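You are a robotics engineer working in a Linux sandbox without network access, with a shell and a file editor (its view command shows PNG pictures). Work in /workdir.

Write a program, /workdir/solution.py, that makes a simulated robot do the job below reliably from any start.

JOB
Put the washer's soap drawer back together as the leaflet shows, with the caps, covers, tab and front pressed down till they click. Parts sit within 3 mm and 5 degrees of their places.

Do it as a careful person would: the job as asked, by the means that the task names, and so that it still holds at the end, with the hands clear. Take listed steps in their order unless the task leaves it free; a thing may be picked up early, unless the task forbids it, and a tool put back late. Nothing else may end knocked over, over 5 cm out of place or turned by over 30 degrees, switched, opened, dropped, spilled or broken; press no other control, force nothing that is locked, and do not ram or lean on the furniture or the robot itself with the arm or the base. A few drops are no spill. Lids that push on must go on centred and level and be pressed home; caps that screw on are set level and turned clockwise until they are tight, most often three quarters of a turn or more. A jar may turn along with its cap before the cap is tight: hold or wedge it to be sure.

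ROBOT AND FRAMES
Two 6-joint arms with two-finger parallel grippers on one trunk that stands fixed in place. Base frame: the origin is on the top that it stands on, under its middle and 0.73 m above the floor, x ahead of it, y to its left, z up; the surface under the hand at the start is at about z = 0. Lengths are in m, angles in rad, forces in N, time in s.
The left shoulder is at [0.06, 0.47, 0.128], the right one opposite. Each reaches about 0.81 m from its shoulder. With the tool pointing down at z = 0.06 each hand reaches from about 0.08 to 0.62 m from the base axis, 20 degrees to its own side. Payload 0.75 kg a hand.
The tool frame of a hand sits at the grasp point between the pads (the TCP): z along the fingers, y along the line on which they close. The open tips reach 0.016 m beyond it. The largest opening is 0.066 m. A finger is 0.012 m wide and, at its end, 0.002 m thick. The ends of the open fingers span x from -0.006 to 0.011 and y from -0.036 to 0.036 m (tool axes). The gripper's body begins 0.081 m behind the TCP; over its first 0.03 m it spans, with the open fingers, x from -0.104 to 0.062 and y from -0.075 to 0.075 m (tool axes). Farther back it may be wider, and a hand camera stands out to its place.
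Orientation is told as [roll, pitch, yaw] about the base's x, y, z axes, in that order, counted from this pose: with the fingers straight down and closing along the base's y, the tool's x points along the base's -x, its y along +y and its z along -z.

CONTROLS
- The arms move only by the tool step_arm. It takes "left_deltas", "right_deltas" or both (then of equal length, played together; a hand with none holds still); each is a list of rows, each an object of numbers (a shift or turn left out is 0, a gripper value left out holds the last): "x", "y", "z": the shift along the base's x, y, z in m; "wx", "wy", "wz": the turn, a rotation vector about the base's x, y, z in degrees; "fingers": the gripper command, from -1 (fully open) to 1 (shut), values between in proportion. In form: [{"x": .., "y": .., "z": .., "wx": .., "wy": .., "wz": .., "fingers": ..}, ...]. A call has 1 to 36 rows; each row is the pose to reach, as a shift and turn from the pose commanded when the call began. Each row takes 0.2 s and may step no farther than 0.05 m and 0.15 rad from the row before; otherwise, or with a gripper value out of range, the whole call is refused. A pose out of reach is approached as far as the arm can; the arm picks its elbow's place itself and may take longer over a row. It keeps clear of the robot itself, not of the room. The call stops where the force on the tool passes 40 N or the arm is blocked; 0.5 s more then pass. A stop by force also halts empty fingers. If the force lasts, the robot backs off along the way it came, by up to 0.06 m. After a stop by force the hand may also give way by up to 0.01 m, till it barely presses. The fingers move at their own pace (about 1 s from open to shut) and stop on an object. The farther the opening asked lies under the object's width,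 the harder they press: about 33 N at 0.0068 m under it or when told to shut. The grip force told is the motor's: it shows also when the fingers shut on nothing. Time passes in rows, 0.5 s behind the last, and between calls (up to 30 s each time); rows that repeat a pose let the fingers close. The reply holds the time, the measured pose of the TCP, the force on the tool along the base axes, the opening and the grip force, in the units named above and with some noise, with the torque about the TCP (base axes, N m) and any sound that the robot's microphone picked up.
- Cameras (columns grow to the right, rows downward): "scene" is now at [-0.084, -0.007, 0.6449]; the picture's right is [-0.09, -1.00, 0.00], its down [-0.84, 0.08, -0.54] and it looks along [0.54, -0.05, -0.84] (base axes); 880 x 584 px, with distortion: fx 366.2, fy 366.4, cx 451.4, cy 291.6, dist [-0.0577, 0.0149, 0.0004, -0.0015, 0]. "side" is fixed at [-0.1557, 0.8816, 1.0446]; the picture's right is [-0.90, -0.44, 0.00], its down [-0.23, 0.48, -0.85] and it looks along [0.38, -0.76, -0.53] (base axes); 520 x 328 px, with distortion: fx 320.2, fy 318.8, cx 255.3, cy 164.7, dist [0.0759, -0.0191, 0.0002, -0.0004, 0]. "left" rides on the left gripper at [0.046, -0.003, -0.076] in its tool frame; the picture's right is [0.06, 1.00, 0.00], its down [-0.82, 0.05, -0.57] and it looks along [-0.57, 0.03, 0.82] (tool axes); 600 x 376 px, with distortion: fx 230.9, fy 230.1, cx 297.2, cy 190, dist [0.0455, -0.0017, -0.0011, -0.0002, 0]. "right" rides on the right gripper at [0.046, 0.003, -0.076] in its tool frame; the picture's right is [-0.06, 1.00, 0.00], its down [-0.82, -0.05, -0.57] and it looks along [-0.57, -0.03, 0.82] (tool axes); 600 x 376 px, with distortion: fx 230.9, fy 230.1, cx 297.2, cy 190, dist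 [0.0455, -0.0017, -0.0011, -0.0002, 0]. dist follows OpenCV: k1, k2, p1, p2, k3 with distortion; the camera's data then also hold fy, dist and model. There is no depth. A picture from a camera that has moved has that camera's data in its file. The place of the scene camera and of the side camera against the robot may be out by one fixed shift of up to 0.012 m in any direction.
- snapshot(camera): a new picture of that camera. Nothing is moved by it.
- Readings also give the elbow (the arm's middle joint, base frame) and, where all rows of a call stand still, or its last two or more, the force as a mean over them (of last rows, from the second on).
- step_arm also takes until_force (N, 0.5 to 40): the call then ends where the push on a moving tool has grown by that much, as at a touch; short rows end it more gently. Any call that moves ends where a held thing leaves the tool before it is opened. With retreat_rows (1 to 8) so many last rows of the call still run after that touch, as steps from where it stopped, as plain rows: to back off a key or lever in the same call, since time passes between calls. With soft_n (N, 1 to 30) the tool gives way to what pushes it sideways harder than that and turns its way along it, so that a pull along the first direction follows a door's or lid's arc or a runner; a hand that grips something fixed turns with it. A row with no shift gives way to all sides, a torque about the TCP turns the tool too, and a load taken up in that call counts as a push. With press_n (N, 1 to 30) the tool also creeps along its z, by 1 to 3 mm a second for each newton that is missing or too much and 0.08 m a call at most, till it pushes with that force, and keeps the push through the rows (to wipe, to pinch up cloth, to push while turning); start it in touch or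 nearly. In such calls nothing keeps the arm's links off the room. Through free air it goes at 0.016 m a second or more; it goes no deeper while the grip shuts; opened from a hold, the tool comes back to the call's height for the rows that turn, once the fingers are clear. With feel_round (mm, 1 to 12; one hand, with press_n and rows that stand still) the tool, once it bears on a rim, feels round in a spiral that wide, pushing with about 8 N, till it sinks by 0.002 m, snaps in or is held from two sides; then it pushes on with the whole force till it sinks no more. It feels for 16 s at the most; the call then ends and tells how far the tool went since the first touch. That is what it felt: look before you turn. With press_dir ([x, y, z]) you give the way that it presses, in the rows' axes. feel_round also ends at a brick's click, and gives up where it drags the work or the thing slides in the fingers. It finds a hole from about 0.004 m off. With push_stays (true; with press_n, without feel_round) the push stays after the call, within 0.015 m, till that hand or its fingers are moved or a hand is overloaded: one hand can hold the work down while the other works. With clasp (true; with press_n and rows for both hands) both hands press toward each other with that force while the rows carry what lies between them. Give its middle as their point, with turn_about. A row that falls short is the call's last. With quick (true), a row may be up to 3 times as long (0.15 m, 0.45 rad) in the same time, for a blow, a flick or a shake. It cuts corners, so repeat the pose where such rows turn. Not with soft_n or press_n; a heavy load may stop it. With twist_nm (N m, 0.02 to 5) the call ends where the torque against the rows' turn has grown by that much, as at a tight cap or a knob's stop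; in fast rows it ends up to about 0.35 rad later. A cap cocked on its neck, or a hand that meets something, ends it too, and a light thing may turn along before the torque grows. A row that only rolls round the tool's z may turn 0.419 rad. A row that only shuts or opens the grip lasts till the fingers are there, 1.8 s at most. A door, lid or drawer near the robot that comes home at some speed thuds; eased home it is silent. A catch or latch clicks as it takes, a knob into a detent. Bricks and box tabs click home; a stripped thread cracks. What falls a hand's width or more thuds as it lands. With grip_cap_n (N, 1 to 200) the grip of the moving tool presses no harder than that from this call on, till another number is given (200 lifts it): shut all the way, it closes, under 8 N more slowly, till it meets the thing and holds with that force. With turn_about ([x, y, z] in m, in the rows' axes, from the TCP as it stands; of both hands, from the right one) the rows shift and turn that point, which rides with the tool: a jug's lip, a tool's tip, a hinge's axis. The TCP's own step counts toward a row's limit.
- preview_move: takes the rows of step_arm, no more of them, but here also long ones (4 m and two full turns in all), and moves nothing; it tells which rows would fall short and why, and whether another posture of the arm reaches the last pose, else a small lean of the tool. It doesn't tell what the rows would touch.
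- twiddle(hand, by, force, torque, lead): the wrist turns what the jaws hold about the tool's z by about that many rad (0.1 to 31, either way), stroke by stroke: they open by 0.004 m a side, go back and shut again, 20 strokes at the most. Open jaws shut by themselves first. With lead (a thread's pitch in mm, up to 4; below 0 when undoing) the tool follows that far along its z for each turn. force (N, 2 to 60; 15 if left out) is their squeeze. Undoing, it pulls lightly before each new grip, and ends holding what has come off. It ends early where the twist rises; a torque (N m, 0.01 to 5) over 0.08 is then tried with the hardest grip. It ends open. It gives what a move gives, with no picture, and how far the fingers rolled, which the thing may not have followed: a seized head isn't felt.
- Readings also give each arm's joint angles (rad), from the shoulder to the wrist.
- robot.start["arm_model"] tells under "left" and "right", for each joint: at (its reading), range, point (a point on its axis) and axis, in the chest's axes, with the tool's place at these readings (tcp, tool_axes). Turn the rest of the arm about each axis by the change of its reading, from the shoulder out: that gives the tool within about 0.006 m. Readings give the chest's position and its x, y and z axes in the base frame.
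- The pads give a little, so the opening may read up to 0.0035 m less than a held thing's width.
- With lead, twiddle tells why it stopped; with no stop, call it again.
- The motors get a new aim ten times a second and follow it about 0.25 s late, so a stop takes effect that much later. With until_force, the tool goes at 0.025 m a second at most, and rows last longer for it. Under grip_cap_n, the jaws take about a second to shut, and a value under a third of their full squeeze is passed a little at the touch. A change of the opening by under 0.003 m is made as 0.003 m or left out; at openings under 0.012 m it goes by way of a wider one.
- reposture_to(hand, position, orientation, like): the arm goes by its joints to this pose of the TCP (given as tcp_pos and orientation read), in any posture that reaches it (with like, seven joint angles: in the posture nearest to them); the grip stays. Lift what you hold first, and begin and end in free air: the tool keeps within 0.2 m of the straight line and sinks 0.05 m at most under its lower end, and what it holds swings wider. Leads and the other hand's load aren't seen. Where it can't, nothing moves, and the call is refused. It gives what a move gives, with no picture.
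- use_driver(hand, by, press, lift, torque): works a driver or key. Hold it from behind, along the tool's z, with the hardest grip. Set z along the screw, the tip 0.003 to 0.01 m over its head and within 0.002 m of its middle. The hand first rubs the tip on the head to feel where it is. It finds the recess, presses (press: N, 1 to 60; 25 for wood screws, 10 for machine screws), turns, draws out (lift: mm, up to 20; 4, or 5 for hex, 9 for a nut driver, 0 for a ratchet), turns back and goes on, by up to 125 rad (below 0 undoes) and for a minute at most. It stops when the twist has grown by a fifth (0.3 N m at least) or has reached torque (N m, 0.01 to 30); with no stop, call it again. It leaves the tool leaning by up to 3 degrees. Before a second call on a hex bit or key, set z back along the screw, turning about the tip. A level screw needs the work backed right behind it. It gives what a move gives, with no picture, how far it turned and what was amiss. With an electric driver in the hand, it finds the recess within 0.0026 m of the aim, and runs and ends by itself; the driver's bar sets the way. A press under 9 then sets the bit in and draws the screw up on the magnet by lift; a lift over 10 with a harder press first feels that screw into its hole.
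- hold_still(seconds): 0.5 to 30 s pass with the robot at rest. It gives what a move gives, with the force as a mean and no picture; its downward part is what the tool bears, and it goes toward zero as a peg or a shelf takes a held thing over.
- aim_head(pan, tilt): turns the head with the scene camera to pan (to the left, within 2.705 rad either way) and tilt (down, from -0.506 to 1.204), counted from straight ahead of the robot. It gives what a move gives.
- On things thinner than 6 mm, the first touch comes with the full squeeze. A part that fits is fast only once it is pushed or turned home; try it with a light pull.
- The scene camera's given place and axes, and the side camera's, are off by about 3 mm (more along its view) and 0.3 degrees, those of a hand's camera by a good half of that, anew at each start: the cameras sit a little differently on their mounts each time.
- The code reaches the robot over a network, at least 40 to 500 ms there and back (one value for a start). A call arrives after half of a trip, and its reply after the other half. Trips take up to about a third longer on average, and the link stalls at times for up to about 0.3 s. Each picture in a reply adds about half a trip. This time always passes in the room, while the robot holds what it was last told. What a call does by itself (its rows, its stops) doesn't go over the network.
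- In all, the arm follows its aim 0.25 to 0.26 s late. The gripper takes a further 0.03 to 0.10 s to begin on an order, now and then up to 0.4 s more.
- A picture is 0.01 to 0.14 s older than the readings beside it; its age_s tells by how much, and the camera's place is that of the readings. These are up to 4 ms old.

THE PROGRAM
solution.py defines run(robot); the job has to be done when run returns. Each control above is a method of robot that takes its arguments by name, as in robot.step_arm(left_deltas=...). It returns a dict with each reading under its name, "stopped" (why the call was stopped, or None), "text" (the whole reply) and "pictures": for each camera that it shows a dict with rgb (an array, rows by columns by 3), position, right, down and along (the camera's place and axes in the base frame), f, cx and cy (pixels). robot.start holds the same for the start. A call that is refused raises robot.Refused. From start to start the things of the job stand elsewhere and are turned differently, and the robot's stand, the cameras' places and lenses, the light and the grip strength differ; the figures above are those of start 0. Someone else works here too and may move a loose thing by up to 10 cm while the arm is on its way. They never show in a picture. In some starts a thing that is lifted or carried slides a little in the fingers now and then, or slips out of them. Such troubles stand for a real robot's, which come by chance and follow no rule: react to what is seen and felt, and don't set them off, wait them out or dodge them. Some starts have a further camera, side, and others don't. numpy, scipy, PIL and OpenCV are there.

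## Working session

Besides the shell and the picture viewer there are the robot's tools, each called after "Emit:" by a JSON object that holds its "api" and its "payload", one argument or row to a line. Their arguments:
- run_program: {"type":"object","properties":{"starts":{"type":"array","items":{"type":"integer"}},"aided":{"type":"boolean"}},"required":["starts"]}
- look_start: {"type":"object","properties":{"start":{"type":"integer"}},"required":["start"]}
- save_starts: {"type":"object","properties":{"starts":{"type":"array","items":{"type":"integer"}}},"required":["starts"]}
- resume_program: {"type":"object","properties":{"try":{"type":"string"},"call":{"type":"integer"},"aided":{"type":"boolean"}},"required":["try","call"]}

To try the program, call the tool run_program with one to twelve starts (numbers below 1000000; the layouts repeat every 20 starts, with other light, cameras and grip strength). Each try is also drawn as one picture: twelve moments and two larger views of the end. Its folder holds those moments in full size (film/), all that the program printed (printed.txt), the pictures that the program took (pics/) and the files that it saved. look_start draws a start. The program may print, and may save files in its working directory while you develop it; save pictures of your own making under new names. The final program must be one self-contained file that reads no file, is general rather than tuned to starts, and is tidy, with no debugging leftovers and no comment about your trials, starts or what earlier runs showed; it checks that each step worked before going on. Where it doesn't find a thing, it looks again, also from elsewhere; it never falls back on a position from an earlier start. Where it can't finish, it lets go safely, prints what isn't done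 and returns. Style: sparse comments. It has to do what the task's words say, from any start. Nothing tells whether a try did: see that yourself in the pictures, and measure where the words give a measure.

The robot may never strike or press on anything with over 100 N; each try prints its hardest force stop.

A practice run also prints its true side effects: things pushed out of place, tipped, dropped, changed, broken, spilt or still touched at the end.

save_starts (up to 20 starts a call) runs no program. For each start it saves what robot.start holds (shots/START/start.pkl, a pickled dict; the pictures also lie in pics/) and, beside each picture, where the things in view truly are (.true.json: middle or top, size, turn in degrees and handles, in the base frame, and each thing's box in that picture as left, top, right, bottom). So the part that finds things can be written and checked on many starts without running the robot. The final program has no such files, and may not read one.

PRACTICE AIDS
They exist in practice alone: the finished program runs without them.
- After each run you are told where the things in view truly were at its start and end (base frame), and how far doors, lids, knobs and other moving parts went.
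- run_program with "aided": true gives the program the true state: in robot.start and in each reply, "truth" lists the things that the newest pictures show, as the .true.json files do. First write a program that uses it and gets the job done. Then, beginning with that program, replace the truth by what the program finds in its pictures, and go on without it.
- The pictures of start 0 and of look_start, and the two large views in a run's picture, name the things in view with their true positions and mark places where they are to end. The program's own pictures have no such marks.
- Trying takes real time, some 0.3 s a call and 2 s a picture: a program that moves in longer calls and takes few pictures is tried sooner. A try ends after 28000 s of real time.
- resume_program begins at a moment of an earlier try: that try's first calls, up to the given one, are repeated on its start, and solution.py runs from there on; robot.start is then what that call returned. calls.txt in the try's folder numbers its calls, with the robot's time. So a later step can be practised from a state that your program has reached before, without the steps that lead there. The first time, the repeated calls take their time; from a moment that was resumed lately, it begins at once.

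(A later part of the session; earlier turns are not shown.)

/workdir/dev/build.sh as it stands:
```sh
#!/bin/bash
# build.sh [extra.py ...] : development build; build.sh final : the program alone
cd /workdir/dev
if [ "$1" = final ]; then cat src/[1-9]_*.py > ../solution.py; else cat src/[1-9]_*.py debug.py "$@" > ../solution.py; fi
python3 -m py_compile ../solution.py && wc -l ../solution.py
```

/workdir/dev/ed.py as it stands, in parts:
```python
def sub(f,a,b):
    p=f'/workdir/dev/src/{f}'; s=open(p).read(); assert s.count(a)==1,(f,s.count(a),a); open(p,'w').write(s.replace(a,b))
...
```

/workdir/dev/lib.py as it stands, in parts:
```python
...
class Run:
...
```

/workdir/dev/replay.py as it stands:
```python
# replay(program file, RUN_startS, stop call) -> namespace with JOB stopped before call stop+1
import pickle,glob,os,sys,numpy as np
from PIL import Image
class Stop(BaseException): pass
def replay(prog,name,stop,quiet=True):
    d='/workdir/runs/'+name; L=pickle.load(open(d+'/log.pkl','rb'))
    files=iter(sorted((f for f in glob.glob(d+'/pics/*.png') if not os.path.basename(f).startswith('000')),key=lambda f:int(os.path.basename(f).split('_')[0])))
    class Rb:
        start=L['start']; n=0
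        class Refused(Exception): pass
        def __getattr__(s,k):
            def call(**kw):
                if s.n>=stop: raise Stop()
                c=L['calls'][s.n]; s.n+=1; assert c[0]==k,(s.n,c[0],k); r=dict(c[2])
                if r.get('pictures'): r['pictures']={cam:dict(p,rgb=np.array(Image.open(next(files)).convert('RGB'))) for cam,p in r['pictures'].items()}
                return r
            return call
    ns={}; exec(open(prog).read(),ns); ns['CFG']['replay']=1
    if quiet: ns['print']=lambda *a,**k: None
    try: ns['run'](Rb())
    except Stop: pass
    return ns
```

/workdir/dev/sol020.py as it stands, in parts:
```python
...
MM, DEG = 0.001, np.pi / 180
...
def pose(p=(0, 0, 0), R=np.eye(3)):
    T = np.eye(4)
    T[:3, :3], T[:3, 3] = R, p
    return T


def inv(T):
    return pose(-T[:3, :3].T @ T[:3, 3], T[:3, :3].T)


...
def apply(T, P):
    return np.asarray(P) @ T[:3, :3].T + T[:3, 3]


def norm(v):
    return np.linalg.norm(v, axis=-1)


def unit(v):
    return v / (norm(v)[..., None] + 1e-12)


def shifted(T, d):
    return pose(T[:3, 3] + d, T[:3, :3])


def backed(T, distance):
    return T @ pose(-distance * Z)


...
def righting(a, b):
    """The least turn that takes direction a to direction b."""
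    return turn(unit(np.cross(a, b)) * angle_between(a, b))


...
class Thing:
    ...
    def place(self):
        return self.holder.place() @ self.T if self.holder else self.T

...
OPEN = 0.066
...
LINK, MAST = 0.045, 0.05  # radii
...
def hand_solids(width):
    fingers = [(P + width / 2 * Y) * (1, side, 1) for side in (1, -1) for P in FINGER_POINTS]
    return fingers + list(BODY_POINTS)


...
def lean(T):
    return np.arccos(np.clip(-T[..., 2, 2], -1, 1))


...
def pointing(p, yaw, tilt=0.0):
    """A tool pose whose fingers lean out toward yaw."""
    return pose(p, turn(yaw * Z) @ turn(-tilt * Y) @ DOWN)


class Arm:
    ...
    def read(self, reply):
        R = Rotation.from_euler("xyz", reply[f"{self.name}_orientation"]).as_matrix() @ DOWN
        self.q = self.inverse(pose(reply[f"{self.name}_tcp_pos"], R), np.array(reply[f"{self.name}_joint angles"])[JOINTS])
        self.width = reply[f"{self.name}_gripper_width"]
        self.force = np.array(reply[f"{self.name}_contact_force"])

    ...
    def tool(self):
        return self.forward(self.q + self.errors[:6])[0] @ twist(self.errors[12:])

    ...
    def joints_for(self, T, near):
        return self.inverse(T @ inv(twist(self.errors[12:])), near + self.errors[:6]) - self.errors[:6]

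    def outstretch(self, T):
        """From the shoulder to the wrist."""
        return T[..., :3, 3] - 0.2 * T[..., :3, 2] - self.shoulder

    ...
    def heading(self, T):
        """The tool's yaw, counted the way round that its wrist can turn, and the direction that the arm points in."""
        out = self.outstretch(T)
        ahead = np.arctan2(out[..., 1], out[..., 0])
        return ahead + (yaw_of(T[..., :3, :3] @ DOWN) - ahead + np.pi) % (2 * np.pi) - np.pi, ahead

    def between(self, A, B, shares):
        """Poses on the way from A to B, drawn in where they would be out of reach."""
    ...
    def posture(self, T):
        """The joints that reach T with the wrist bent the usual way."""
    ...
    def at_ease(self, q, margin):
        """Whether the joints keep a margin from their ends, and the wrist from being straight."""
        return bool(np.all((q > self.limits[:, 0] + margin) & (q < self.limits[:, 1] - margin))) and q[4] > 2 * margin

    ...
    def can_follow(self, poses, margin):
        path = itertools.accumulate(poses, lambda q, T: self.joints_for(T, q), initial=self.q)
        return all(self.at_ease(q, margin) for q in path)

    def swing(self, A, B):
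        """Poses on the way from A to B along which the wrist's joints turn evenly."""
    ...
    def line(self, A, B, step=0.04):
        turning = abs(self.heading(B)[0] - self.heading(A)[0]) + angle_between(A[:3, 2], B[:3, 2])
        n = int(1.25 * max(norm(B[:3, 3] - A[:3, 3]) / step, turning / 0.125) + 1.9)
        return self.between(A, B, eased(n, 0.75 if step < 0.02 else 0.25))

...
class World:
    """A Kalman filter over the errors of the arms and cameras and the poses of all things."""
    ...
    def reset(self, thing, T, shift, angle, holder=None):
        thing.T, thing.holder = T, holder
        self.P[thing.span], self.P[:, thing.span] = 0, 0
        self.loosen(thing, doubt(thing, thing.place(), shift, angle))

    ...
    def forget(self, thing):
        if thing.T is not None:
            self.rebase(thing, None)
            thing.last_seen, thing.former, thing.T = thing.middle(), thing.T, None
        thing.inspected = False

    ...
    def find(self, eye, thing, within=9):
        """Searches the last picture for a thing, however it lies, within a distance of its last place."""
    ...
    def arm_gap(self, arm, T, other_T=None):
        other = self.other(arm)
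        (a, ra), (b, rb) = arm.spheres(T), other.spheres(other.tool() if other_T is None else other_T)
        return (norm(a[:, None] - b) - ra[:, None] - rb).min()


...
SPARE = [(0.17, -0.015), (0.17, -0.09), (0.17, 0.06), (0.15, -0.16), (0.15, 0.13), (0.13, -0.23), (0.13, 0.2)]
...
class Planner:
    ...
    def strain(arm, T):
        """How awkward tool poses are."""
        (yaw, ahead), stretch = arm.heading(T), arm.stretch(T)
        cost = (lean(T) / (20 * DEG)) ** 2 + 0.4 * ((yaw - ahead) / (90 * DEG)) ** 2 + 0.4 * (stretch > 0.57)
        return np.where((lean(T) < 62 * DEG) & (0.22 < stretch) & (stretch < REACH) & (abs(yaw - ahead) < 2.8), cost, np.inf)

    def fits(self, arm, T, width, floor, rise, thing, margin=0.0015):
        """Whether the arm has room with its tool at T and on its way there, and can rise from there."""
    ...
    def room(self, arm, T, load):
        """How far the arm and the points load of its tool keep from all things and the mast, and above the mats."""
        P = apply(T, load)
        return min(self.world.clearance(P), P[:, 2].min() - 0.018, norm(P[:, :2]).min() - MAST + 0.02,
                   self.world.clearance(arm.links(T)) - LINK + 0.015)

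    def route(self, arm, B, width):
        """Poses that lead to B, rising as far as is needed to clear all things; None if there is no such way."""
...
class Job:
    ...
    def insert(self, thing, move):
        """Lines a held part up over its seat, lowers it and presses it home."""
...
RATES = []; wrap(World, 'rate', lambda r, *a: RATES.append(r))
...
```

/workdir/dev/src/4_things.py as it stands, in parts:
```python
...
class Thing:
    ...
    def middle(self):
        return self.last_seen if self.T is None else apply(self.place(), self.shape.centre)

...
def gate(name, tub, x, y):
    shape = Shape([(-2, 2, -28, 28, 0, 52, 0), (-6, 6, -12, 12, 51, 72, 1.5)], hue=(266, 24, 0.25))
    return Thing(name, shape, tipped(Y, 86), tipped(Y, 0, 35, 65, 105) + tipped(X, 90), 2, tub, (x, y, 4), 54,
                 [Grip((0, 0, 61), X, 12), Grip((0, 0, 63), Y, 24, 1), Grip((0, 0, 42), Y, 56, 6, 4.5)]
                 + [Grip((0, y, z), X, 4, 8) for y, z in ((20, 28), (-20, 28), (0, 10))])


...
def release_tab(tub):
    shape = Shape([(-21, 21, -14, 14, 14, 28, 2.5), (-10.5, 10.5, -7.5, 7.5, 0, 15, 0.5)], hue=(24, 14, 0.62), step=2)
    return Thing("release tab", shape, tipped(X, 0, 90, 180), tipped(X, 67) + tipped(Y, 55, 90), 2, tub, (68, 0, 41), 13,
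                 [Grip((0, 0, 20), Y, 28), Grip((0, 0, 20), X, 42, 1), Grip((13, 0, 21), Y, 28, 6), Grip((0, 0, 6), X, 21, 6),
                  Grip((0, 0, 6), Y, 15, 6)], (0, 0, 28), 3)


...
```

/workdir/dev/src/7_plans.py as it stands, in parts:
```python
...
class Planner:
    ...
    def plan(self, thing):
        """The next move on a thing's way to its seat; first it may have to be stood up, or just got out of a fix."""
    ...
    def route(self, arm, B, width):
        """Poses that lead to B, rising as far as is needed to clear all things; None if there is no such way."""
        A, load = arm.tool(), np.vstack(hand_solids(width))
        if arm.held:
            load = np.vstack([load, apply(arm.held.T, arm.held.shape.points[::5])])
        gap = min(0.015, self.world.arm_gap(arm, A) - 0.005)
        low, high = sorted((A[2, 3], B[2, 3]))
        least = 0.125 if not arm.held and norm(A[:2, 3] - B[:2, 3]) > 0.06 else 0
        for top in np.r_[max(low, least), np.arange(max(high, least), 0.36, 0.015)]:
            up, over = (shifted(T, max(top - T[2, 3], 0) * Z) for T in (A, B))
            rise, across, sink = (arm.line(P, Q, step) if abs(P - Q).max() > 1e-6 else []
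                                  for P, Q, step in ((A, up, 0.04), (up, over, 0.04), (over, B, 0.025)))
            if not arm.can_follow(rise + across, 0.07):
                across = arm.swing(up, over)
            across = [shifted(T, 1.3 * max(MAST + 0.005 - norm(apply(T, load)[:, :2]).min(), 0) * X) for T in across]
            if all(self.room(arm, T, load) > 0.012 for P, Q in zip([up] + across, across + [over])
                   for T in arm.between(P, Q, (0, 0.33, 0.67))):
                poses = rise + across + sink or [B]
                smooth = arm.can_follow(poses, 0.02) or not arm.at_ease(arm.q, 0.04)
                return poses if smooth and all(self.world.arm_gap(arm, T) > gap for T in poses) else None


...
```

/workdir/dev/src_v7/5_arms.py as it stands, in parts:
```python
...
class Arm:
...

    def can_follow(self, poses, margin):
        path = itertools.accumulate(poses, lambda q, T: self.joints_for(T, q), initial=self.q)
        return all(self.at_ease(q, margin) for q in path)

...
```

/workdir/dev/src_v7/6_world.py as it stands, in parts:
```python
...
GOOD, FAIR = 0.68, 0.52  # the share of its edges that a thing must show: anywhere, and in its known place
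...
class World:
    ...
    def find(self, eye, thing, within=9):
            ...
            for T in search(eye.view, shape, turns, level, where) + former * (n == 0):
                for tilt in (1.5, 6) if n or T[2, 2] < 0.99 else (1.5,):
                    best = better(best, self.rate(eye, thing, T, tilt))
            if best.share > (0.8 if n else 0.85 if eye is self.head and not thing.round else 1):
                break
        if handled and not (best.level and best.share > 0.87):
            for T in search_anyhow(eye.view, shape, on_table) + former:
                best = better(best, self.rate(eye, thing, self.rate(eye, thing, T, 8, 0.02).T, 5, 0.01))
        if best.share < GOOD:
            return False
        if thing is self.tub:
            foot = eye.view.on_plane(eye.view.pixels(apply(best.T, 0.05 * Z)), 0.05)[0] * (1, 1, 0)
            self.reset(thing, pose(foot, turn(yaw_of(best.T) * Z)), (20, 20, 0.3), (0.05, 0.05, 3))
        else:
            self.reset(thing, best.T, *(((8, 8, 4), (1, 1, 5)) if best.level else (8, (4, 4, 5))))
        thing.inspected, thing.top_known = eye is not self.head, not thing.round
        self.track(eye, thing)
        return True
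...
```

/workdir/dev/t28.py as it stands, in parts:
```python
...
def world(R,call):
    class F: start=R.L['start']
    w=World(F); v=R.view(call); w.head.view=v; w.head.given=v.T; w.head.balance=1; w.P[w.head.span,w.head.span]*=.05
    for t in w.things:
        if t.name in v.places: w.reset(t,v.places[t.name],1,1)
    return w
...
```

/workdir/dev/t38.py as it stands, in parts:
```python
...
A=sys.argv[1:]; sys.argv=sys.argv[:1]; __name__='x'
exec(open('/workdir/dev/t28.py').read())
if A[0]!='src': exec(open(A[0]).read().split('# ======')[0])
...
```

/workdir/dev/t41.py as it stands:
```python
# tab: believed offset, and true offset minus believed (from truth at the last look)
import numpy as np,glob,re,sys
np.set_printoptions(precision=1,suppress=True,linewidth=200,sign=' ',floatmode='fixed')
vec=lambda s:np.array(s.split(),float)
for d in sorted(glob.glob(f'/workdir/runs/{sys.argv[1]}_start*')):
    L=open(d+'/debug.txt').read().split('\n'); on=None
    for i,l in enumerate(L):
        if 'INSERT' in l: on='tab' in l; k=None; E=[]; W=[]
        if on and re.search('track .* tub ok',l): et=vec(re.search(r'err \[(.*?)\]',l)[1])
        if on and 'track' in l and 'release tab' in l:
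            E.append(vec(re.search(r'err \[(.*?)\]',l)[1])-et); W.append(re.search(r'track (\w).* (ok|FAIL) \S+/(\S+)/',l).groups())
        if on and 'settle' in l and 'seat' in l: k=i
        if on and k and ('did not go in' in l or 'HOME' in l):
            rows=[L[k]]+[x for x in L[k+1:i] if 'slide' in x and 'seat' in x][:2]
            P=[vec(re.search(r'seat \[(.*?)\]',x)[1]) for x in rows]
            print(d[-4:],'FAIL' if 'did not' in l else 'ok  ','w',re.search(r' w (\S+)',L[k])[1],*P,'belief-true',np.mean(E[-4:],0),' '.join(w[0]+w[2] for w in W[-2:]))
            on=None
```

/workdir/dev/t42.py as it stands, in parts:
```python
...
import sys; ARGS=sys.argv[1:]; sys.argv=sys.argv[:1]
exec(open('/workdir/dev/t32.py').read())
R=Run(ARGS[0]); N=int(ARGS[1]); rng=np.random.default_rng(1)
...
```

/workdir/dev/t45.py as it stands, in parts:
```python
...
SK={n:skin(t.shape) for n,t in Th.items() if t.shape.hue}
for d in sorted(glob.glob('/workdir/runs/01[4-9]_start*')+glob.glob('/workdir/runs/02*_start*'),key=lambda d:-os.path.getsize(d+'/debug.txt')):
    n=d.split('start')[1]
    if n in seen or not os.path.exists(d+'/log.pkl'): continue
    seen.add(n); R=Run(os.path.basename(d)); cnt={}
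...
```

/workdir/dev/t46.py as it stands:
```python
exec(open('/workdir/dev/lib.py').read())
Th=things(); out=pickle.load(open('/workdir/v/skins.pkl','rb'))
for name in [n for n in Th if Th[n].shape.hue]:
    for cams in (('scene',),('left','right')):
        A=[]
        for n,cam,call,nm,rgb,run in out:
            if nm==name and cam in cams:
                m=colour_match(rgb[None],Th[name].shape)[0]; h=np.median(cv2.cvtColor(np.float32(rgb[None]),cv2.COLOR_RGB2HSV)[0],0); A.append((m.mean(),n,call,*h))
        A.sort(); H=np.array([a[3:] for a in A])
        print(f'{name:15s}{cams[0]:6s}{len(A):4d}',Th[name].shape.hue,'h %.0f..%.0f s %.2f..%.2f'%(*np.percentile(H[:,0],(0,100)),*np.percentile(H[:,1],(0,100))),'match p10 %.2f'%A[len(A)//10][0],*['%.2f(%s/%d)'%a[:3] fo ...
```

View /workdir/v/scatter.png

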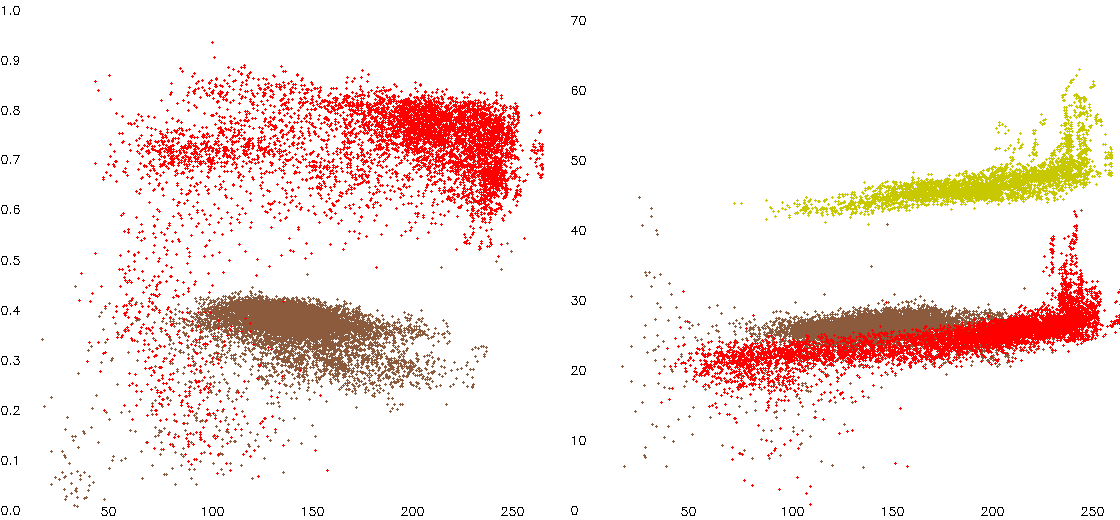

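```bash
cd /workdir; sed -i 's/hue=(24, 14, 0.62)/hue=(27, 16, 0.5)/; s/hue=(266, 24, 0.25)/hue=(266, 26, 0.2)/' dev/src/4_things.py; export OMP_NUM_THREADS=1; python3 dev/t46.py | grep "gate\|tab"
cat > dev/t48.py <<'EOF'
# head: find the given things in the second overview of every logged start; prints the lowest shares
import sys; A=sys.argv[1:]; sys.argv=sys.argv[:1]; __name__='x'
exec(open('/workdir/dev/t28.py').read())
seen=set(); res={}
for d in sorted(glob.glob('/workdir/runs/01[4-9]_start*')+glob.glob('/workdir/runs/02*_start*'),reverse=True):
    n=d.split('start')[1]
    if n in seen or not os.path.exists(d+'/log.pkl') or int(n)%2!=int(A[0]): continue
    seen.add(n); R=Run(os.path.basename(d)); calls=sorted({v['call'] for v in R.L['views'] if v['cam']=='scene' and v['call']>10})
    if not calls: continue
    w=world(R,calls[0]); tr=R.calls[calls[0]-1][2]['truth']
    for name in A[1:]:
        t=[t for t in w.parts if name in t.name][0]; w.forget(t); RATES.clear(); ok=w.find(w.head,t)
        e=min(norm(t.middle()-x['centre']) for x in tr if name.split()[-1] in x['name'])
        res.setdefault(name,[]).append((round(float(max(RATES,key=lambda f:f.score).share),2) if ok else 0,n,int(e*1000)))
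for k,v in res.items(): print(k,len(v),sorted(v)[:5],'max err',max(x[2] for x in v))
EOF
python3 dev/t48.py 0 tab "left gate" "right gate" & python3 dev/t48.py 1 tab "left gate" "right gate"; wait
```

```text
right gate     scene   66 (266, 26, 0.2) h 257..262 s 0.46..0.50 match p10 0.99 0.98(28/4) 0.98(45/4) 0.99(51/4)
right gate     left   313 (266, 26, 0.2) h 254..285 s 0.25..0.50 match p10 0.98 0.62(1031/598) 0.64(49/71) 0.65(49/67)
left gate      scene   66 (266, 26, 0.2) h 257..262 s 0.45..0.50 match p10 0.99 0.97(31/4) 0.98(1041/4) 0.98(45/4)
left gate      left   274 (266, 26, 0.2) h 252..282 s 0.22..0.48 match p10 0.94 0.50(1026/336) 0.74(43/67) 0.79(1038/327)
release tab    scene   65 (27, 16, 0.5) h 24..30 s 0.60..0.80 match p10 1.00 0.99(24/19) 1.00(0/4) 1.00(1000/4)
release tab    left   285 (27, 16, 0.5) h 21..39 s 0.60..0.86 match p10 0.70 0.56(38/519) 0.62(1023/443) 0.62(38/515)
tab 32 [(0.88, '1005', 11), (0.88, '1041', 10), (0.9, '41', 9), (0.91, '1021', 7), (0.93, '1031', 7)] max err 19
left gate 32 [(0.79, '1023', 11), (0.8, '1049', 8), (0.8, '1051', 10), (0.8, '33', 10), (0.8, '37', 10)] max err 26
right gate 32 [(0.76, '1049', 9), (0.79, '1023', 8), (0.81, '1029', 11), (0.84, '1017', 10), (0.85, '1007', 8)] max err 24
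tab 34 [(0.95, '28', 11), (0.97, '1000', 7), (0.97, '1046', 5), (0.97, '22', 7), (1.0, '0', 6)] max err 14
left gate 34 [(0, '36', 14), (0.73, '0', 6), (0.77, '20', 7), (0.79, '1000', 6), (0.8, '1014', 7)] max err 16
right gate 34 [(0.73, '0', 6), (0.74, '30', 9), (0.76, '1030', 9), (0.77, '1004', 13), (0.78, '40', 7)] max err 32
```

```bash
cd /workdir; for d in runs/01[4-9]_start* runs/02*_start*; do awk -v d=${d#runs/} -F'[][ ]' '$2<=20 && /find FAILED/ {print d, $0}' $d/debug.txt; done | cut -c1-130; echo; for d in runs/01[7-9]_start* runs/02*_start*; do awk -F'[][ ]' '$2<=6 && /find ok/' $d/debug.txt; done | sed -E 's/.*find ok scene ([a-z ]+) [0-9]+\/([0-9.]+)\/.*/\1 \2/' | awk '{k=$1" "(NF>2?$2:""); if(!(k in m)||$NF<m[k]) m[k]=$NF} END{for(k in m) print k, m[k]}'; echo; for d in runs/01[7-9]_start* runs/02*_start*; do grep -h "find ok \(left\|right\)" $d/debug.txt; done | sed -E 's/.*find ok [a-z]+ ([a-z ]+) [0-9]+\/([0-9.]+)\/.*/\1 \2/' | sort -k1,2 -k3n | awk '{k=$1" "$2; n[k]++; if(n[k]<=5) m[k]=m[k]" "$NF} END{for(k in m) print k, n[k], m[k]}'
```

```text
015_start24 [4 9s]   find FAILED scene release tab 81/0.65/2/1.0 81/0.65/2/1.0 82/0.53/1/1.0 82/0.53/1/1.0 cpu 11
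015_start34 [4 8s]   find FAILED scene leaflet 273/0.67/10/0.9 273/0.66/9/0.9 208/0.66/8/0.9 209/0.65/7/0.9 cpu 7
018_start1038 [4 8s]   find FAILED scene right gate 70/0.64/2/1.0 74/0.62/1/1.0 74/0.60/1/1.0 74/0.61/1/1.0 cpu 8
018_start1038 [4 8s]   find FAILED scene left gate 70/0.64/2/1.0 74/0.62/1/1.0 74/0.60/1/1.0 74/0.61/1/1.0 cpu 8
020_start1055 [4 8s]   find FAILED scene release tab 50/0.52/0/1.0 45/0.51/0/1.0 49/0.49/0/1.0 45/0.49/0/1.0 cpu 9
020_start1055 [19 63s]   find FAILED scene release tab 46/0.51/0/1.0 46/0.50/0/1.0 51/0.49/0/1.0 51/0.45/0/1.0 cpu 20

front panel 0.82
short cap 1.00
right gate 0.69
leaflet  0.86
softener cap 0.91
tub  0.80
liquid cup 0.86
release tab 0.88
left gate 0.74
bleach cover 0.89
bleach cap 0.94
softener cover 0.88

front panel 33  0.76 0.78 0.78 0.78 0.79
short cap 24  1.00 1.00 1.00 1.00 1.00
right gate 73  0.68 0.70 0.72 0.72 0.73
softener cap 26  0.95 0.95 0.97 0.98 0.98
release tab 62  0.73 0.86 0.86 0.89 0.91
liquid cup 30  0.79 0.88 0.88 0.89 0.90
left gate 31  0.71 0.72 0.73 0.75 0.76
bleach cover 26  0.95 0.96 0.96 0.96 0.97
bleach cap 26  0.97 0.97 0.97 0.98 0.98
softener cover 26  0.95 0.95 0.96 0.97 0.97
```

```bash
cd /workdir; cat > dev/t49.py <<'EOF'
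import sys; sys.path.insert(0,'/workdir/dev')
from replay import *
ns=replay('/workdir/dev/sol020.py','020_start1041',153); globals().update({k:v for k,v in ns.items() if not k.startswith('__') and k!='print'})
np.set_printoptions(precision=3,suppress=True)
j=ns['JOB']; w=j.world; pl=j.planner; arm=w.arms[1]
tab=[t for t in w.parts if 'tab' in t.name][0]
pickle.dump(dict(q=[a.q for a in w.arms],err=[a.errors for a in w.arms],width=[a.width for a in w.arms],places={t.name:t.place() for t in w.things if t.T is not None}),open('/workdir/v/st1041.pkl','wb'))
A=arm.tool(); B=arm.rest; load=np.vstack(hand_solids(arm.width)); print(arm.q,arm.limits.T,arm.at_ease(arm.q,.04),arm.heading(A),lean(A)/DEG, 'gap',w.arm_gap(arm,A))
for top in (0.125,0.19,0.25,0.33):
    up,over=(shifted(T,max(top-T[2,3],0)*Z) for T in (A,B))
    rise,across=arm.line(A,up),arm.line(up,over); ok=arm.can_follow(rise+across,.07)
    if not ok: across=arm.swing(up,over)
    across=[shifted(T,1.3*max(MAST+0.005-norm(apply(T,load)[:,:2]).min(),0)*X) for T in across]
    print(top,ok,'rise ok',arm.can_follow(rise,.02),'room',min(pl.room(arm,T,load) for T in [up]+across),pl.room(arm,up,load),'follow',arm.can_follow(rise+across,.02))
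    print('   ',np.array(list(itertools.accumulate(rise+across,lambda q,T:arm.joints_for(T,q),initial=arm.q)))[::4,4])
EOF
OMP_NUM_THREADS=1 python3 dev/t49.py
```

```text
[ 1.361  0.916  0.896 -0.125  2.107 -0.217] [[-3.054 -1.815  0.035 -3.054 -1.833 -3.054]
 [ 3.054  1.222  3.107  3.054  2.199  3.054]] True (np.float64(1.5497194302851103), np.float64(1.3702271480574402)) 45.195313671751705 gap 0.28386433473584965
0.125 False rise ok False room 0.03 0.03 follow False
    [2.107 2.306 2.172 1.997 1.792 1.606 1.464]
0.19 False rise ok False room 0.03 0.03 follow False
    [2.107 2.38  2.491 2.325 2.114 1.881 1.67  1.504]
0.25 False rise ok False room 0.03 0.03 follow False
    [2.107 2.386 2.57  2.64  2.459 2.239 2.013 1.821 1.669]
0.33 False rise ok False room 0.03 0.03 follow False
    [2.107 2.401 2.634 2.812 2.671 2.443 2.207 2.017]
```

```bash
cd /workdir; cat > dev/t50.py <<'EOF'
# do routes exist between the rest pose and any grasp that the planner admits?
import sys; ARGS=sys.argv[1:]; sys.argv=sys.argv[:1]
exec(open('/workdir/dev/t32.py').read())
R=Run('020_start1041'); rng=np.random.default_rng(int(ARGS[0])); first=next(v for v in R.L['views'] if len(v['places'])==12)
class F: start=R.L['start']
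w=World(F); pl=Planner(w)
for t in w.things: w.reset(t,first['places'][t.name],1,1)
t=[t for t in w.parts if 'tab' in t.name][0]; w.forget(t); C=Counter(); bad=[]
def put(arm,T): arm.q=arm.posture(T); arm.width=.05
while sum(C.values())<int(ARGS[1])*2:
    for a in w.arms: put(a,a.rest)
    arm=w.arms[rng.integers(2)]
    p=(*SPARE[rng.integers(7)],.02) if rng.random()<.6 else (rng.uniform(.15,.48),rng.uniform(-.42,.3),rng.uniform(.02,.08))
    T=pointing(p,rng.uniform(-np.pi,np.pi),rng.uniform(-60,60)*DEG)
    if not np.isfinite(pl.strain(arm,T)) or not pl.fits(arm,T,.05,0,.04,t): continue
    B=backed(T,.055); B=arm.between(B,B,[1])[0]
    r1=pl.route(arm,B,OPEN) is not None; C['in',r1]+=1
    put(arm,backed(T,.045)); r2=pl.route(arm,arm.rest,.05) is not None; C['out',r2]+=1
    if not (r1 and r2): y,a=arm.heading(T); bad.append(f'{arm.name[0]} {np.round(p,2)} yaw {(y-a)/DEG:.0f} lean {lean(T)/DEG:.0f} out {T[:2,2]@unit(arm.outstretch(T)[:2]):.1f} {r1} {r2}')
print(dict(C)); print('\n'.join(bad[:8]))
EOF
export OMP_NUM_THREADS=1; time (python3 dev/t50.py 1 150 & python3 dev/t50.py 2 150; wait)
```

```text
{('in', True): 149, ('out', True): 149, ('in', False): 1, ('out', False): 1}
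r [ 0.17 -0.02  0.02] yaw 157 lean 37 out -0.6 False False
{('in', True): 149, ('out', True): 149, ('in', False): 1, ('out', False): 1}
r [ 0.19 -0.03  0.03] yaw -160 lean 32 out -0.5 False False
real	0m32.740s
user	1m4.327s
sys	0m0.096s
```

```bash
cd /workdir; cat > /tmp/e.py <<'EOF'
exec(open('/workdir/dev/ed.py').read())
sub('5_arms.py','''    def can_follow(self, poses, margin):
''','''    def above(self, T, height):
        """The pose T raised to a height, and righted as far as the wrist needs it there."""
        if height <= T[2, 3]:
            return T
        T, z = shifted(T, (height - T[2, 3]) * Z), T[:3, 2]
        poses = (pose(T[:3, 3], righting(z, (1 - s) * z - s * Z) @ T[:3, :3]) for s in (0, 0.3, 0.6, 1))
        return next((S for S in poses if self.posture(S)[4] < self.limits[4, 1] - 0.1), T)

    def can_follow(self, poses, margin):
''')
sub('7_plans.py','''            up, over = (shifted(T, max(top - T[2, 3], 0) * Z) for T in (A, B))
''','''            up, over = arm.above(A, top), arm.above(B, top)
''')
sub('6_world.py','''        if best.share < GOOD:
''','''        if best.share < (GOOD if handled or not shape.hue else 0.6):
''')
EOF
python3 /tmp/e.py; export OMP_NUM_THREADS=1; (python3 dev/t50.py 1 250 & python3 dev/t50.py 2 250; wait)
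cat > dev/t51.py <<'EOF'
import sys; sys.argv=sys.argv[:1]
exec(open('/workdir/dev/t32.py').read())
R=Run('020_start1041'); S=pickle.load(open('/workdir/v/st1041.pkl','rb'))
class F: start=R.L['start']
w=World(F); pl=Planner(w)
for t in w.things: w.reset(t,S['places'][t.name],1,1)
for a,q,e,k in zip(w.arms,S['q'],S['err'],S['width']): a.q,a.errors,a.width=q,e,k
a=w.arms[1]; r=pl.route(a,a.rest,a.width); print(r and len(r))
t=[t for t in w.parts if 'tab' in t.name][0]; t.top_known=True; m=pl.plan(t); B=backed(m.start@inv(m.hold),.055); r=pl.route(a,B,OPEN); print(r and len(r))
EOF
python3 dev/t51.py
```

```text
{('in', True): 250, ('out', True): 250}

{('in', True): 250, ('out', True): 250}
Traceback (most recent call last):
  File "/workdir/dev/t51.py", line 6, in <module>
    for t in w.things: w.reset(t,S['places'][t.name],1,1)
                                 ~~~~~~~~~~~^^^^^^^^
KeyError: 'release tab'
```

```bash
cd /workdir; sed -i "s/^for t in w.things: w.reset(t,S\['places'\]\[t.name\],1,1)/for t in w.things: w.reset(t,S['places'].get(t.name,pose((.17,-.076,.014),turn(np.pi\/2*X))),1,1)/" dev/t51.py; OMP_NUM_THREADS=1 python3 dev/t51.py; grep "PLAN\|HOME\|TROUBLE\|DROP\|FAILED\|GAVE\|MAKE\|ROBOT" runs/020_start1051/debug.txt | cut -c1-150; python3 - <<'EOF'
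import pickle,numpy as np
L=pickle.load(open('/workdir/runs/020_start1051/log.pkl','rb')); last=None
for i,c in enumerate(L['calls']):
    m=[t for t in c[2].get('truth') or [] if 'ribbed' in t['name']] if c[2].get('pictures') else []
    if m:
        p=np.array(m[0]['centre'])
        if last is None or np.linalg.norm(p-last)>.002: print(i+1,p); last=p
EOF
```

```text
26
26
[21 63s] PLAN right gate right seat  cost 0 pick yaw 94 lean 4; goal yaw 90 lean 0 cpu 20
[34 88s] PLAN right gate right seat held cost 1 pick yaw 94 lean 2; goal yaw 90 lean 1 cpu 20
[35 90s] NOTE DROP right gate [ 394.7 -345.2  155.4]
[36 91s]   ROBOT ['heard: thud']
[37 93s] TROUBLE dropped
[41 104s] PLAN right gate right seat  cost 0 pick yaw 5 lean 4; goal yaw 0 lean 0 cpu 34
[49 122s] PLAN right gate right seat held cost 1 pick yaw 4 lean 7; goal yaw 0 lean 1 cpu 34
[73 165s] HOME right gate
[78 184s] PLAN release tab right seat  cost 16 pick yaw -86 lean 45; goal yaw 90 lean 16 cpu 42
[87 200s] PLAN release tab right seat held cost 8 pick yaw -86 lean 45; goal yaw 90 lean 8 cpu 42
[104 237s] TROUBLE the release tab did not go in
[106 238s] PLAN release tab right table held cost 7 pick yaw 90 lean 7; goal yaw 45 lean 7 cpu 43
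[108 246s] NOTE DROP release tab [189.6 -20.8  76.1]
[110 249s] TROUBLE dropped
[114 260s] PLAN release tab left table  cost 54 pick yaw 49 lean 36; goal yaw -90 lean 54 cpu 51
[128 295s] PLAN release tab left table held cost 53 pick yaw 49 lean 35; goal yaw -90 lean 53 cpu 51
[137 312s] PLAN release tab right table  cost 32 pick yaw 89 lean 58; goal yaw 45 lean 32 cpu 52
[147 332s] PLAN release tab right table held cost 32 pick yaw 89 lean 57; goal yaw 45 lean 32 cpu 52
[156 355s] PLAN release tab right seat  cost 8 pick yaw 135 lean 8; goal yaw 0 lean 8 cpu 53
[166 373s] PLAN release tab right seat held cost 8 pick yaw 136 lean 8; goal yaw 0 lean 8 cpu 53
[193 424s]   ROBOT ['heard: snap']
[197 429s] HOME release tab
4 [ 0.364 -0.314  0.012]
34 [ 0.361 -0.315  0.012]
49 [ 0.356 -0.318  0.029]
52 [ 0.357 -0.351  0.012]
```

```bash
cd /workdir; python3 dev/t41.py '020' | cut -c1-150; grep -h TROUBLE runs/020_start*/debug.txt | sed 's/.*TROUBLE//' | sort | uniq -c | sort -rn; for s in 1043 1049; do awk '/INSERT right gate/{f=1} f{print} /HOME right gate/{exit}' runs/020_start$s/debug.txt | tail -14 | cut -c1-160; done
```

```text
1043 ok   w 41.0 [-0.8 -0.9 16.0] [-0.4 -0.3 13.7] [-0.1  1.6  7.9] belief-true [ 0.4  2.0 -2.0] l0.00 r0.92
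1046 ok   w 40.9 [-1.6 -1.0 15.9] [-0.4 -0.3 13.1] [-0.2  0.1  5.6] belief-true [ 0.3  0.4  0.0] l0.33 r1.00
1049 ok   w 40.8 [-0.9 -0.8 18.8] [-0.2 -0.4 15.3] [-0.3 -0.2  6.8] belief-true [ 0.6  1.1 -0.8] l0.32 r0.98
1051 FAIL w 40.7 [-1.3 -1.3 14.9] [-0.6 -0.9 14.1] [-0.3  0.1 10.0] belief-true [ 0.6  0.4 -1.1] l0.18 r0.73
1051 ok   w 26.9 [-1.1 -1.0 16.9] [-1.4 -0.8 13.4] [-0.4  0.4  8.5] belief-true [ 0.5  0.7  0.6] l0.84 r1.00
1054 ok   w 26.9 [-1.2 -1.1 17.2] [-1.1 -1.2 13.3] [-1.0 -0.7  5.8] belief-true [ 0.1 -1.0 -0.4] l0.73 r0.98
     23  the right hand finds no way
     14  dropped
     12  the release tab is not in sight
      8  no hand can bring the right gate from where it is to its place
      2  the right gate did not go in
      1  the right gate has slid in the fingers
      1  the release tab did not go in
[104 233s]     settle right 7 miss [ 0.5  0.5 -0.1] 0.2deg F [ 0.8 -0.6  0.4] w 22.8 seat [ 0.5  0.5 56.9] [ 0.2 -0.1  0.1]
[105 234s]     slide right [-0. -0. -5.] F [0.1 0.4 0.6] w 22.8 seat [ 0.3 -0.1 52.9] [ 0.1 -0.1  0.3]
[106 236s]     slide right [ -0.  -0. -10.] F [0.3 0.6 2. ] w 22.8 seat [ 0.5  0.2 43.6] [ 0.1 -0.1  0.4]
[107 238s]     slide right [ -0.  -0. -10.] F [-0.1 -0.4  1.1] w 22.8 seat [ 1.1  0.3 33.4] [ 0.1 -0.1  0.5]
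[108 239s]     slide right [-0. -0. -5.] F [ 0.9 -0.2  1.7] w 22.8 seat [ 0.8 -0.4 27.3] [ 0.1 -0.1  0.5]
[109 240s]     slide right [-0. -0. -5.] F [0.7 0.  0.9] w 22.8 seat [ 0.8 -0.4 23.5] [ 0.2 -0.2  0.5]
[110 242s]     fingers right 35 -> 34.8
[111 243s]     slide right [-22.6  -0.3  38.9] F [ 0.5  1.9 -0.5] w 34.8 tcp [ 427.7 -132.5  127.7]
[112 243s]   track left tub ok 997/0.94/268 996/0.94/268  [378.1 -67.8  29.1] err [ 3.1 -2.8  0.1]
[112 243s]   track left right gate ok 53/0.87/10 53/0.87/10  seat [-0.1 -0.1  0. ] [ 0.  -0.  -0.1] err [ 3.1 -3.4  0.2]
[113 243s]   track right tub ok 848/0.94/222 848/0.94/222  [378.  -67.8  29.1] err [ 3.  -2.8  0.1]
[113 243s]   track right right gate ok 84/0.77/10 84/0.77/10  seat [-0.1 -0.   0. ] [ 0.  -0.1 -0.1] err [ 3.  -3.3  0.1]
[113 243s] CONFIRM right gate
[113 243s] HOME right gate
[65 177s]     slide right [-0. -0. -5.] F [0.8 1.6 0.8] w 10.8 seat [ 1.3  0.9 56. ] [ 0.4 -0.2 -0.2]
[66 178s]     slide right [ -0.  -0. -10.] F [-0.2 -0.2  0.7] w 10.8 seat [ 2.5  0.2 46.4] [ 0.4 -0.4 -0.2]
[67 180s]     slide right [ -0.  -0. -10.] F [-0.4  0.8  1.2] w 10.8 seat [ 2.1 -0.3 36.1] [ 0.3 -0.3 -0.2]
[68 182s]     slide right [-0. -0. -5.] F [0.  0.4 1.2] w 10.8 seat [ 2.2 -0.1 31.5] [ 0.3 -0.3 -0.2]
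[69 183s]     slide right [-0. -0. -5.] F [0.4 0.1 1.1] w 10.8 seat [ 2.2 -0.3 26.8] [ 0.3 -0.4 -0.2]
[70 185s]     slide right [-0. -0. -5.] F [-0.1  0.6  0.6] w 10.8 seat [ 2.2 -0.1 22.3] [ 0.5 -0.5 -0.1]
[71 186s]     fingers right 23 -> 22.8
[72 188s]     slide right [  0.1 -24.4  37.8] F [ 1.   1.2 -1.4] w 22.8 tcp [ 460.  -151.6  117.5]
[73 188s]   track left tub ok 912/0.86/210 913/0.86/213  [379.2 -60.6  29. ] err [3.2 4.4 0. ]
[73 188s]   track left right gate ok 62/0.77/9 62/0.77/9  seat [0.3 0.  0.2] [-0.  0. -0.] err [3.4 4.9 0.2]
[74 188s]   track right tub ok 736/0.91/192 735/0.92/193  [379.5 -61.1  29. ] err [ 3.5  3.9 -0. ]
[74 188s]   track right right gate ok 57/0.98/15 57/0.98/15  seat [ 0.8 -0.1  0.1] [ 0.   0.1 -0.1] err [4.3 4.4 0.1]
[74 188s] CONFIRM right gate
[74 188s] HOME right gate
```

```bash
cd /workdir; export OMP_NUM_THREADS=1; (timeout 560 python3 dev/t38.py src head > v/r1.txt 2>&1 & timeout 560 python3 dev/t38.py src hand 017 > v/r2.txt 2>&1; wait); cat v/r1.txt; echo; cat v/r2.txt; dev/build.sh; cp solution.py dev/sol021.py; rm -rf dev/src_v8; cp -r dev/src dev/src_v8
```

```text
0 [('front panel', 'e92 tilt 36/90')]; 1 []; 2 []; 3 []; 4 []; 5 [('leaflet', 'NONE')]; 6 []; 7 [('leaflet', 'NONE')]; 8 [('leaflet', 'NONE')]; 9 [('leaflet', 'NONE')]; 10 []; 11 []; 12 []; 13 []; 14 [('leaflet', 'NONE')]; 15 []; 16 [('leaflet', 'NONE')]; 17 [('leaflet', 'NONE')]; 18 [('leaflet', 'NONE')]; 19 [('leaflet', 'NONE')]; cpu 384.235436463

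art1000 13 []; art1002 10 []; art1004 10 []; art1005 11 []; art1007 10 []; art1008 12 []; art1012 10 []; art1014 12 []; art1016 11 []; art1017 10 []; art1018 11 []; art1020 10 []; cpu 366.345225409
1913 ../solution.py
```

Emit:
{"api": "run_program", "payload": {
  "starts": [1055,1061,1063,1066,1068,1069,1070,1071,1073,1075,1079,1080],
  "aided": true
}}

```text
start 1055: the simulator could not run this start; take another

start 1061: the simulator could not run this start; take another

start 1063: the simulator could not run this start; take another

start 1066: the simulator could not run this start; take another

start 1068: the simulator could not run this start; take another

start 1069: the simulator could not run this start; take another

start 1070: the simulator could not run this start; take another

start 1071: the simulator could not run this start; take another

start 1073: the simulator could not run this start; take another

start 1075: the simulator could not run this start; take another

start 1079: the simulator could not run this start; take another

start 1080: the simulator could not run this start; take another
```

```bash
cd /workdir; df -h /workdir /tmp | cat; free -m; du -sh runs; ls -d runs/02* | tail -14; ls -la runs/021_start1055 2>/dev/null; python3 -c "import solution; print('imports', callable(solution.run))"; ps aux --sort=-%cpu | head -5 | cut -c1-160
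```

```text
Filesystem      Size  Used Avail Use% Mounted on
/dev/vda        252G  6.3G   75G   8% /
/dev/vda        252G  6.3G   75G   8% /
               total        used        free      shared  buff/cache   available
Mem:            3984         359        3309          13         567        3625
Swap:              0           0           0
4.7G	runs
runs/020_start1054
runs/020_start1055
runs/021_start1055
runs/021_start1061
runs/021_start1063
runs/021_start1066
runs/021_start1068
runs/021_start1069
runs/021_start1070
runs/021_start1071
runs/021_start1073
runs/021_start1075
runs/021_start1079
runs/021_start1080
total 112
drwxr-xr-x   4 agent agent  4096 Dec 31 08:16 .
drwxr-xr-x 110 agent agent  4096 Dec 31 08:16 ..
drwxr-xr-x   2 agent agent  4096 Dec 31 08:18 .link
-rw-r--r--   1 agent agent  2775 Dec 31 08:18 debug.txt
drwxr-xr-x   2 agent agent  4096 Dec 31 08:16 pics
-rw-r--r--   1 agent agent     0 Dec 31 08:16 printed.txt
-rw-r--r--   1 agent agent 94118 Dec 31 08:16 solution.py
imports True
USER       PID %CPU %MEM    VSZ   RSS TTY      STAT START   TIME COMMAND
root      9584  0.3  0.0      0     0 ?        I    07:14   0:12 [kdamond.0]
root         1  0.3  0.3  68524 15312 ?        S<Ll Dec30   3:43 /process_api --firecracker-init --addr 0.0.0.0:2024 --max-ws-buffer-size 32768 --block-local-co
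root     10969  0.0  0.0      0     0 ?        I    08:15   0:00 [kworker/1:1-events]
```

```bash
cd /workdir; for d in runs/021_start*; do echo $d $(wc -l < $d/debug.txt) $(ls $d/pics | wc -l) $(tail -1 $d/debug.txt | cut -c1-110); done; tail -5 runs/021_start1055/debug.txt | cut -c1-200; cat runs/021_start*/printed.txt | head
```

```text
runs/021_start1055 27 10 [4 8s] find ok scene front panel 198/0.92/35/1.0 203/0.92/34/1.0 200/0.73/11/1.0 43/0.72/2/1.0 cpu 17
runs/021_start1061 27 10 [4 8s] find ok scene front panel 188/0.94/34/1.0 189/0.92/32/1.0 186/0.90/27/1.0 37/0.65/1/1.0 cpu 16
runs/021_start1063 27 10 [4 8s] find ok scene front panel 206/0.91/32/1.0 205/0.88/30/1.0 205/0.88/29/1.0 176/0.60/4/1.0 cpu 18
runs/021_start1066 27 10 [4 8s] find ok scene front panel 208/0.93/39/1.0 210/0.92/37/1.0 204/0.66/7/1.0 47/0.66/1/1.0 cpu 17
runs/021_start1068 27 10 [4 8s] find ok scene front panel 237/0.82/24/0.5 233/0.82/19/0.5 221/0.61/5/0.5 227/0.62/5/0.5 cpu 41
runs/021_start1069 27 10 [4 8s] find ok scene front panel 208/0.94/41/1.0 207/0.94/39/1.0 205/0.92/34/1.0 178/0.60/4/1.0 cpu 18
runs/021_start1070 27 10 [4 8s] find ok scene front panel 180/0.89/26/1.0 182/0.88/26/1.0 185/0.86/23/1.0 74/0.59/1/1.0 cpu 31
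runs/021_start1071 55 24 [19 59s] INSPECT bleach cap
runs/021_start1073 40 22 [17 59s] track right tub ok 1085/0.87/265 1083/0.87/265 [379.8 -65.1 29. ] err [ 4.8 -0.1 -0. ]
runs/021_start1075 27 10 [4 8s] find ok scene front panel 192/0.85/22/1.0 189/0.84/21/1.0 171/0.67/7/0.5 173/0.70/7/0.5 cpu 39
runs/021_start1079 55 24 [19 62s] INSPECT bleach cap
runs/021_start1080 27 10 [4 8s] find ok scene front panel 178/0.88/27/-0.0 180/0.88/26/-0.0 178/0.86/24/-0.0 180/0.86/22/-0.0 cpu 38
[4 8s]   find ok scene short cap 32/1.00/10/1.0 34/0.79/2/-0.1 35/0.74/2/-0.0 31/0.74/2/0.0 cpu 10
[4 8s]   track scene liquid cup ok 260/0.93/69 260/0.92/69  at [ 318.6 -267.5   42.5] up 1.00 yaw 9 err [ 5.6 -6.5 -2.5]
[4 8s]   find ok scene liquid cup 151/0.93/29/1.0 149/0.92/28/1.0 146/0.93/27/1.0 134/0.61/3/1.0 cpu 14
[4 8s]   track scene front panel ok 271/0.91/65 271/0.91/65  at [ 455.5 -307.7   45.8] up 1.00 yaw 8 err [ 6.5 -5.7 -3.2]
[4 8s]   find ok scene front panel 198/0.92/35/1.0 203/0.92/34/1.0 200/0.73/11/1.0 43/0.72/2/1.0 cpu 17
```

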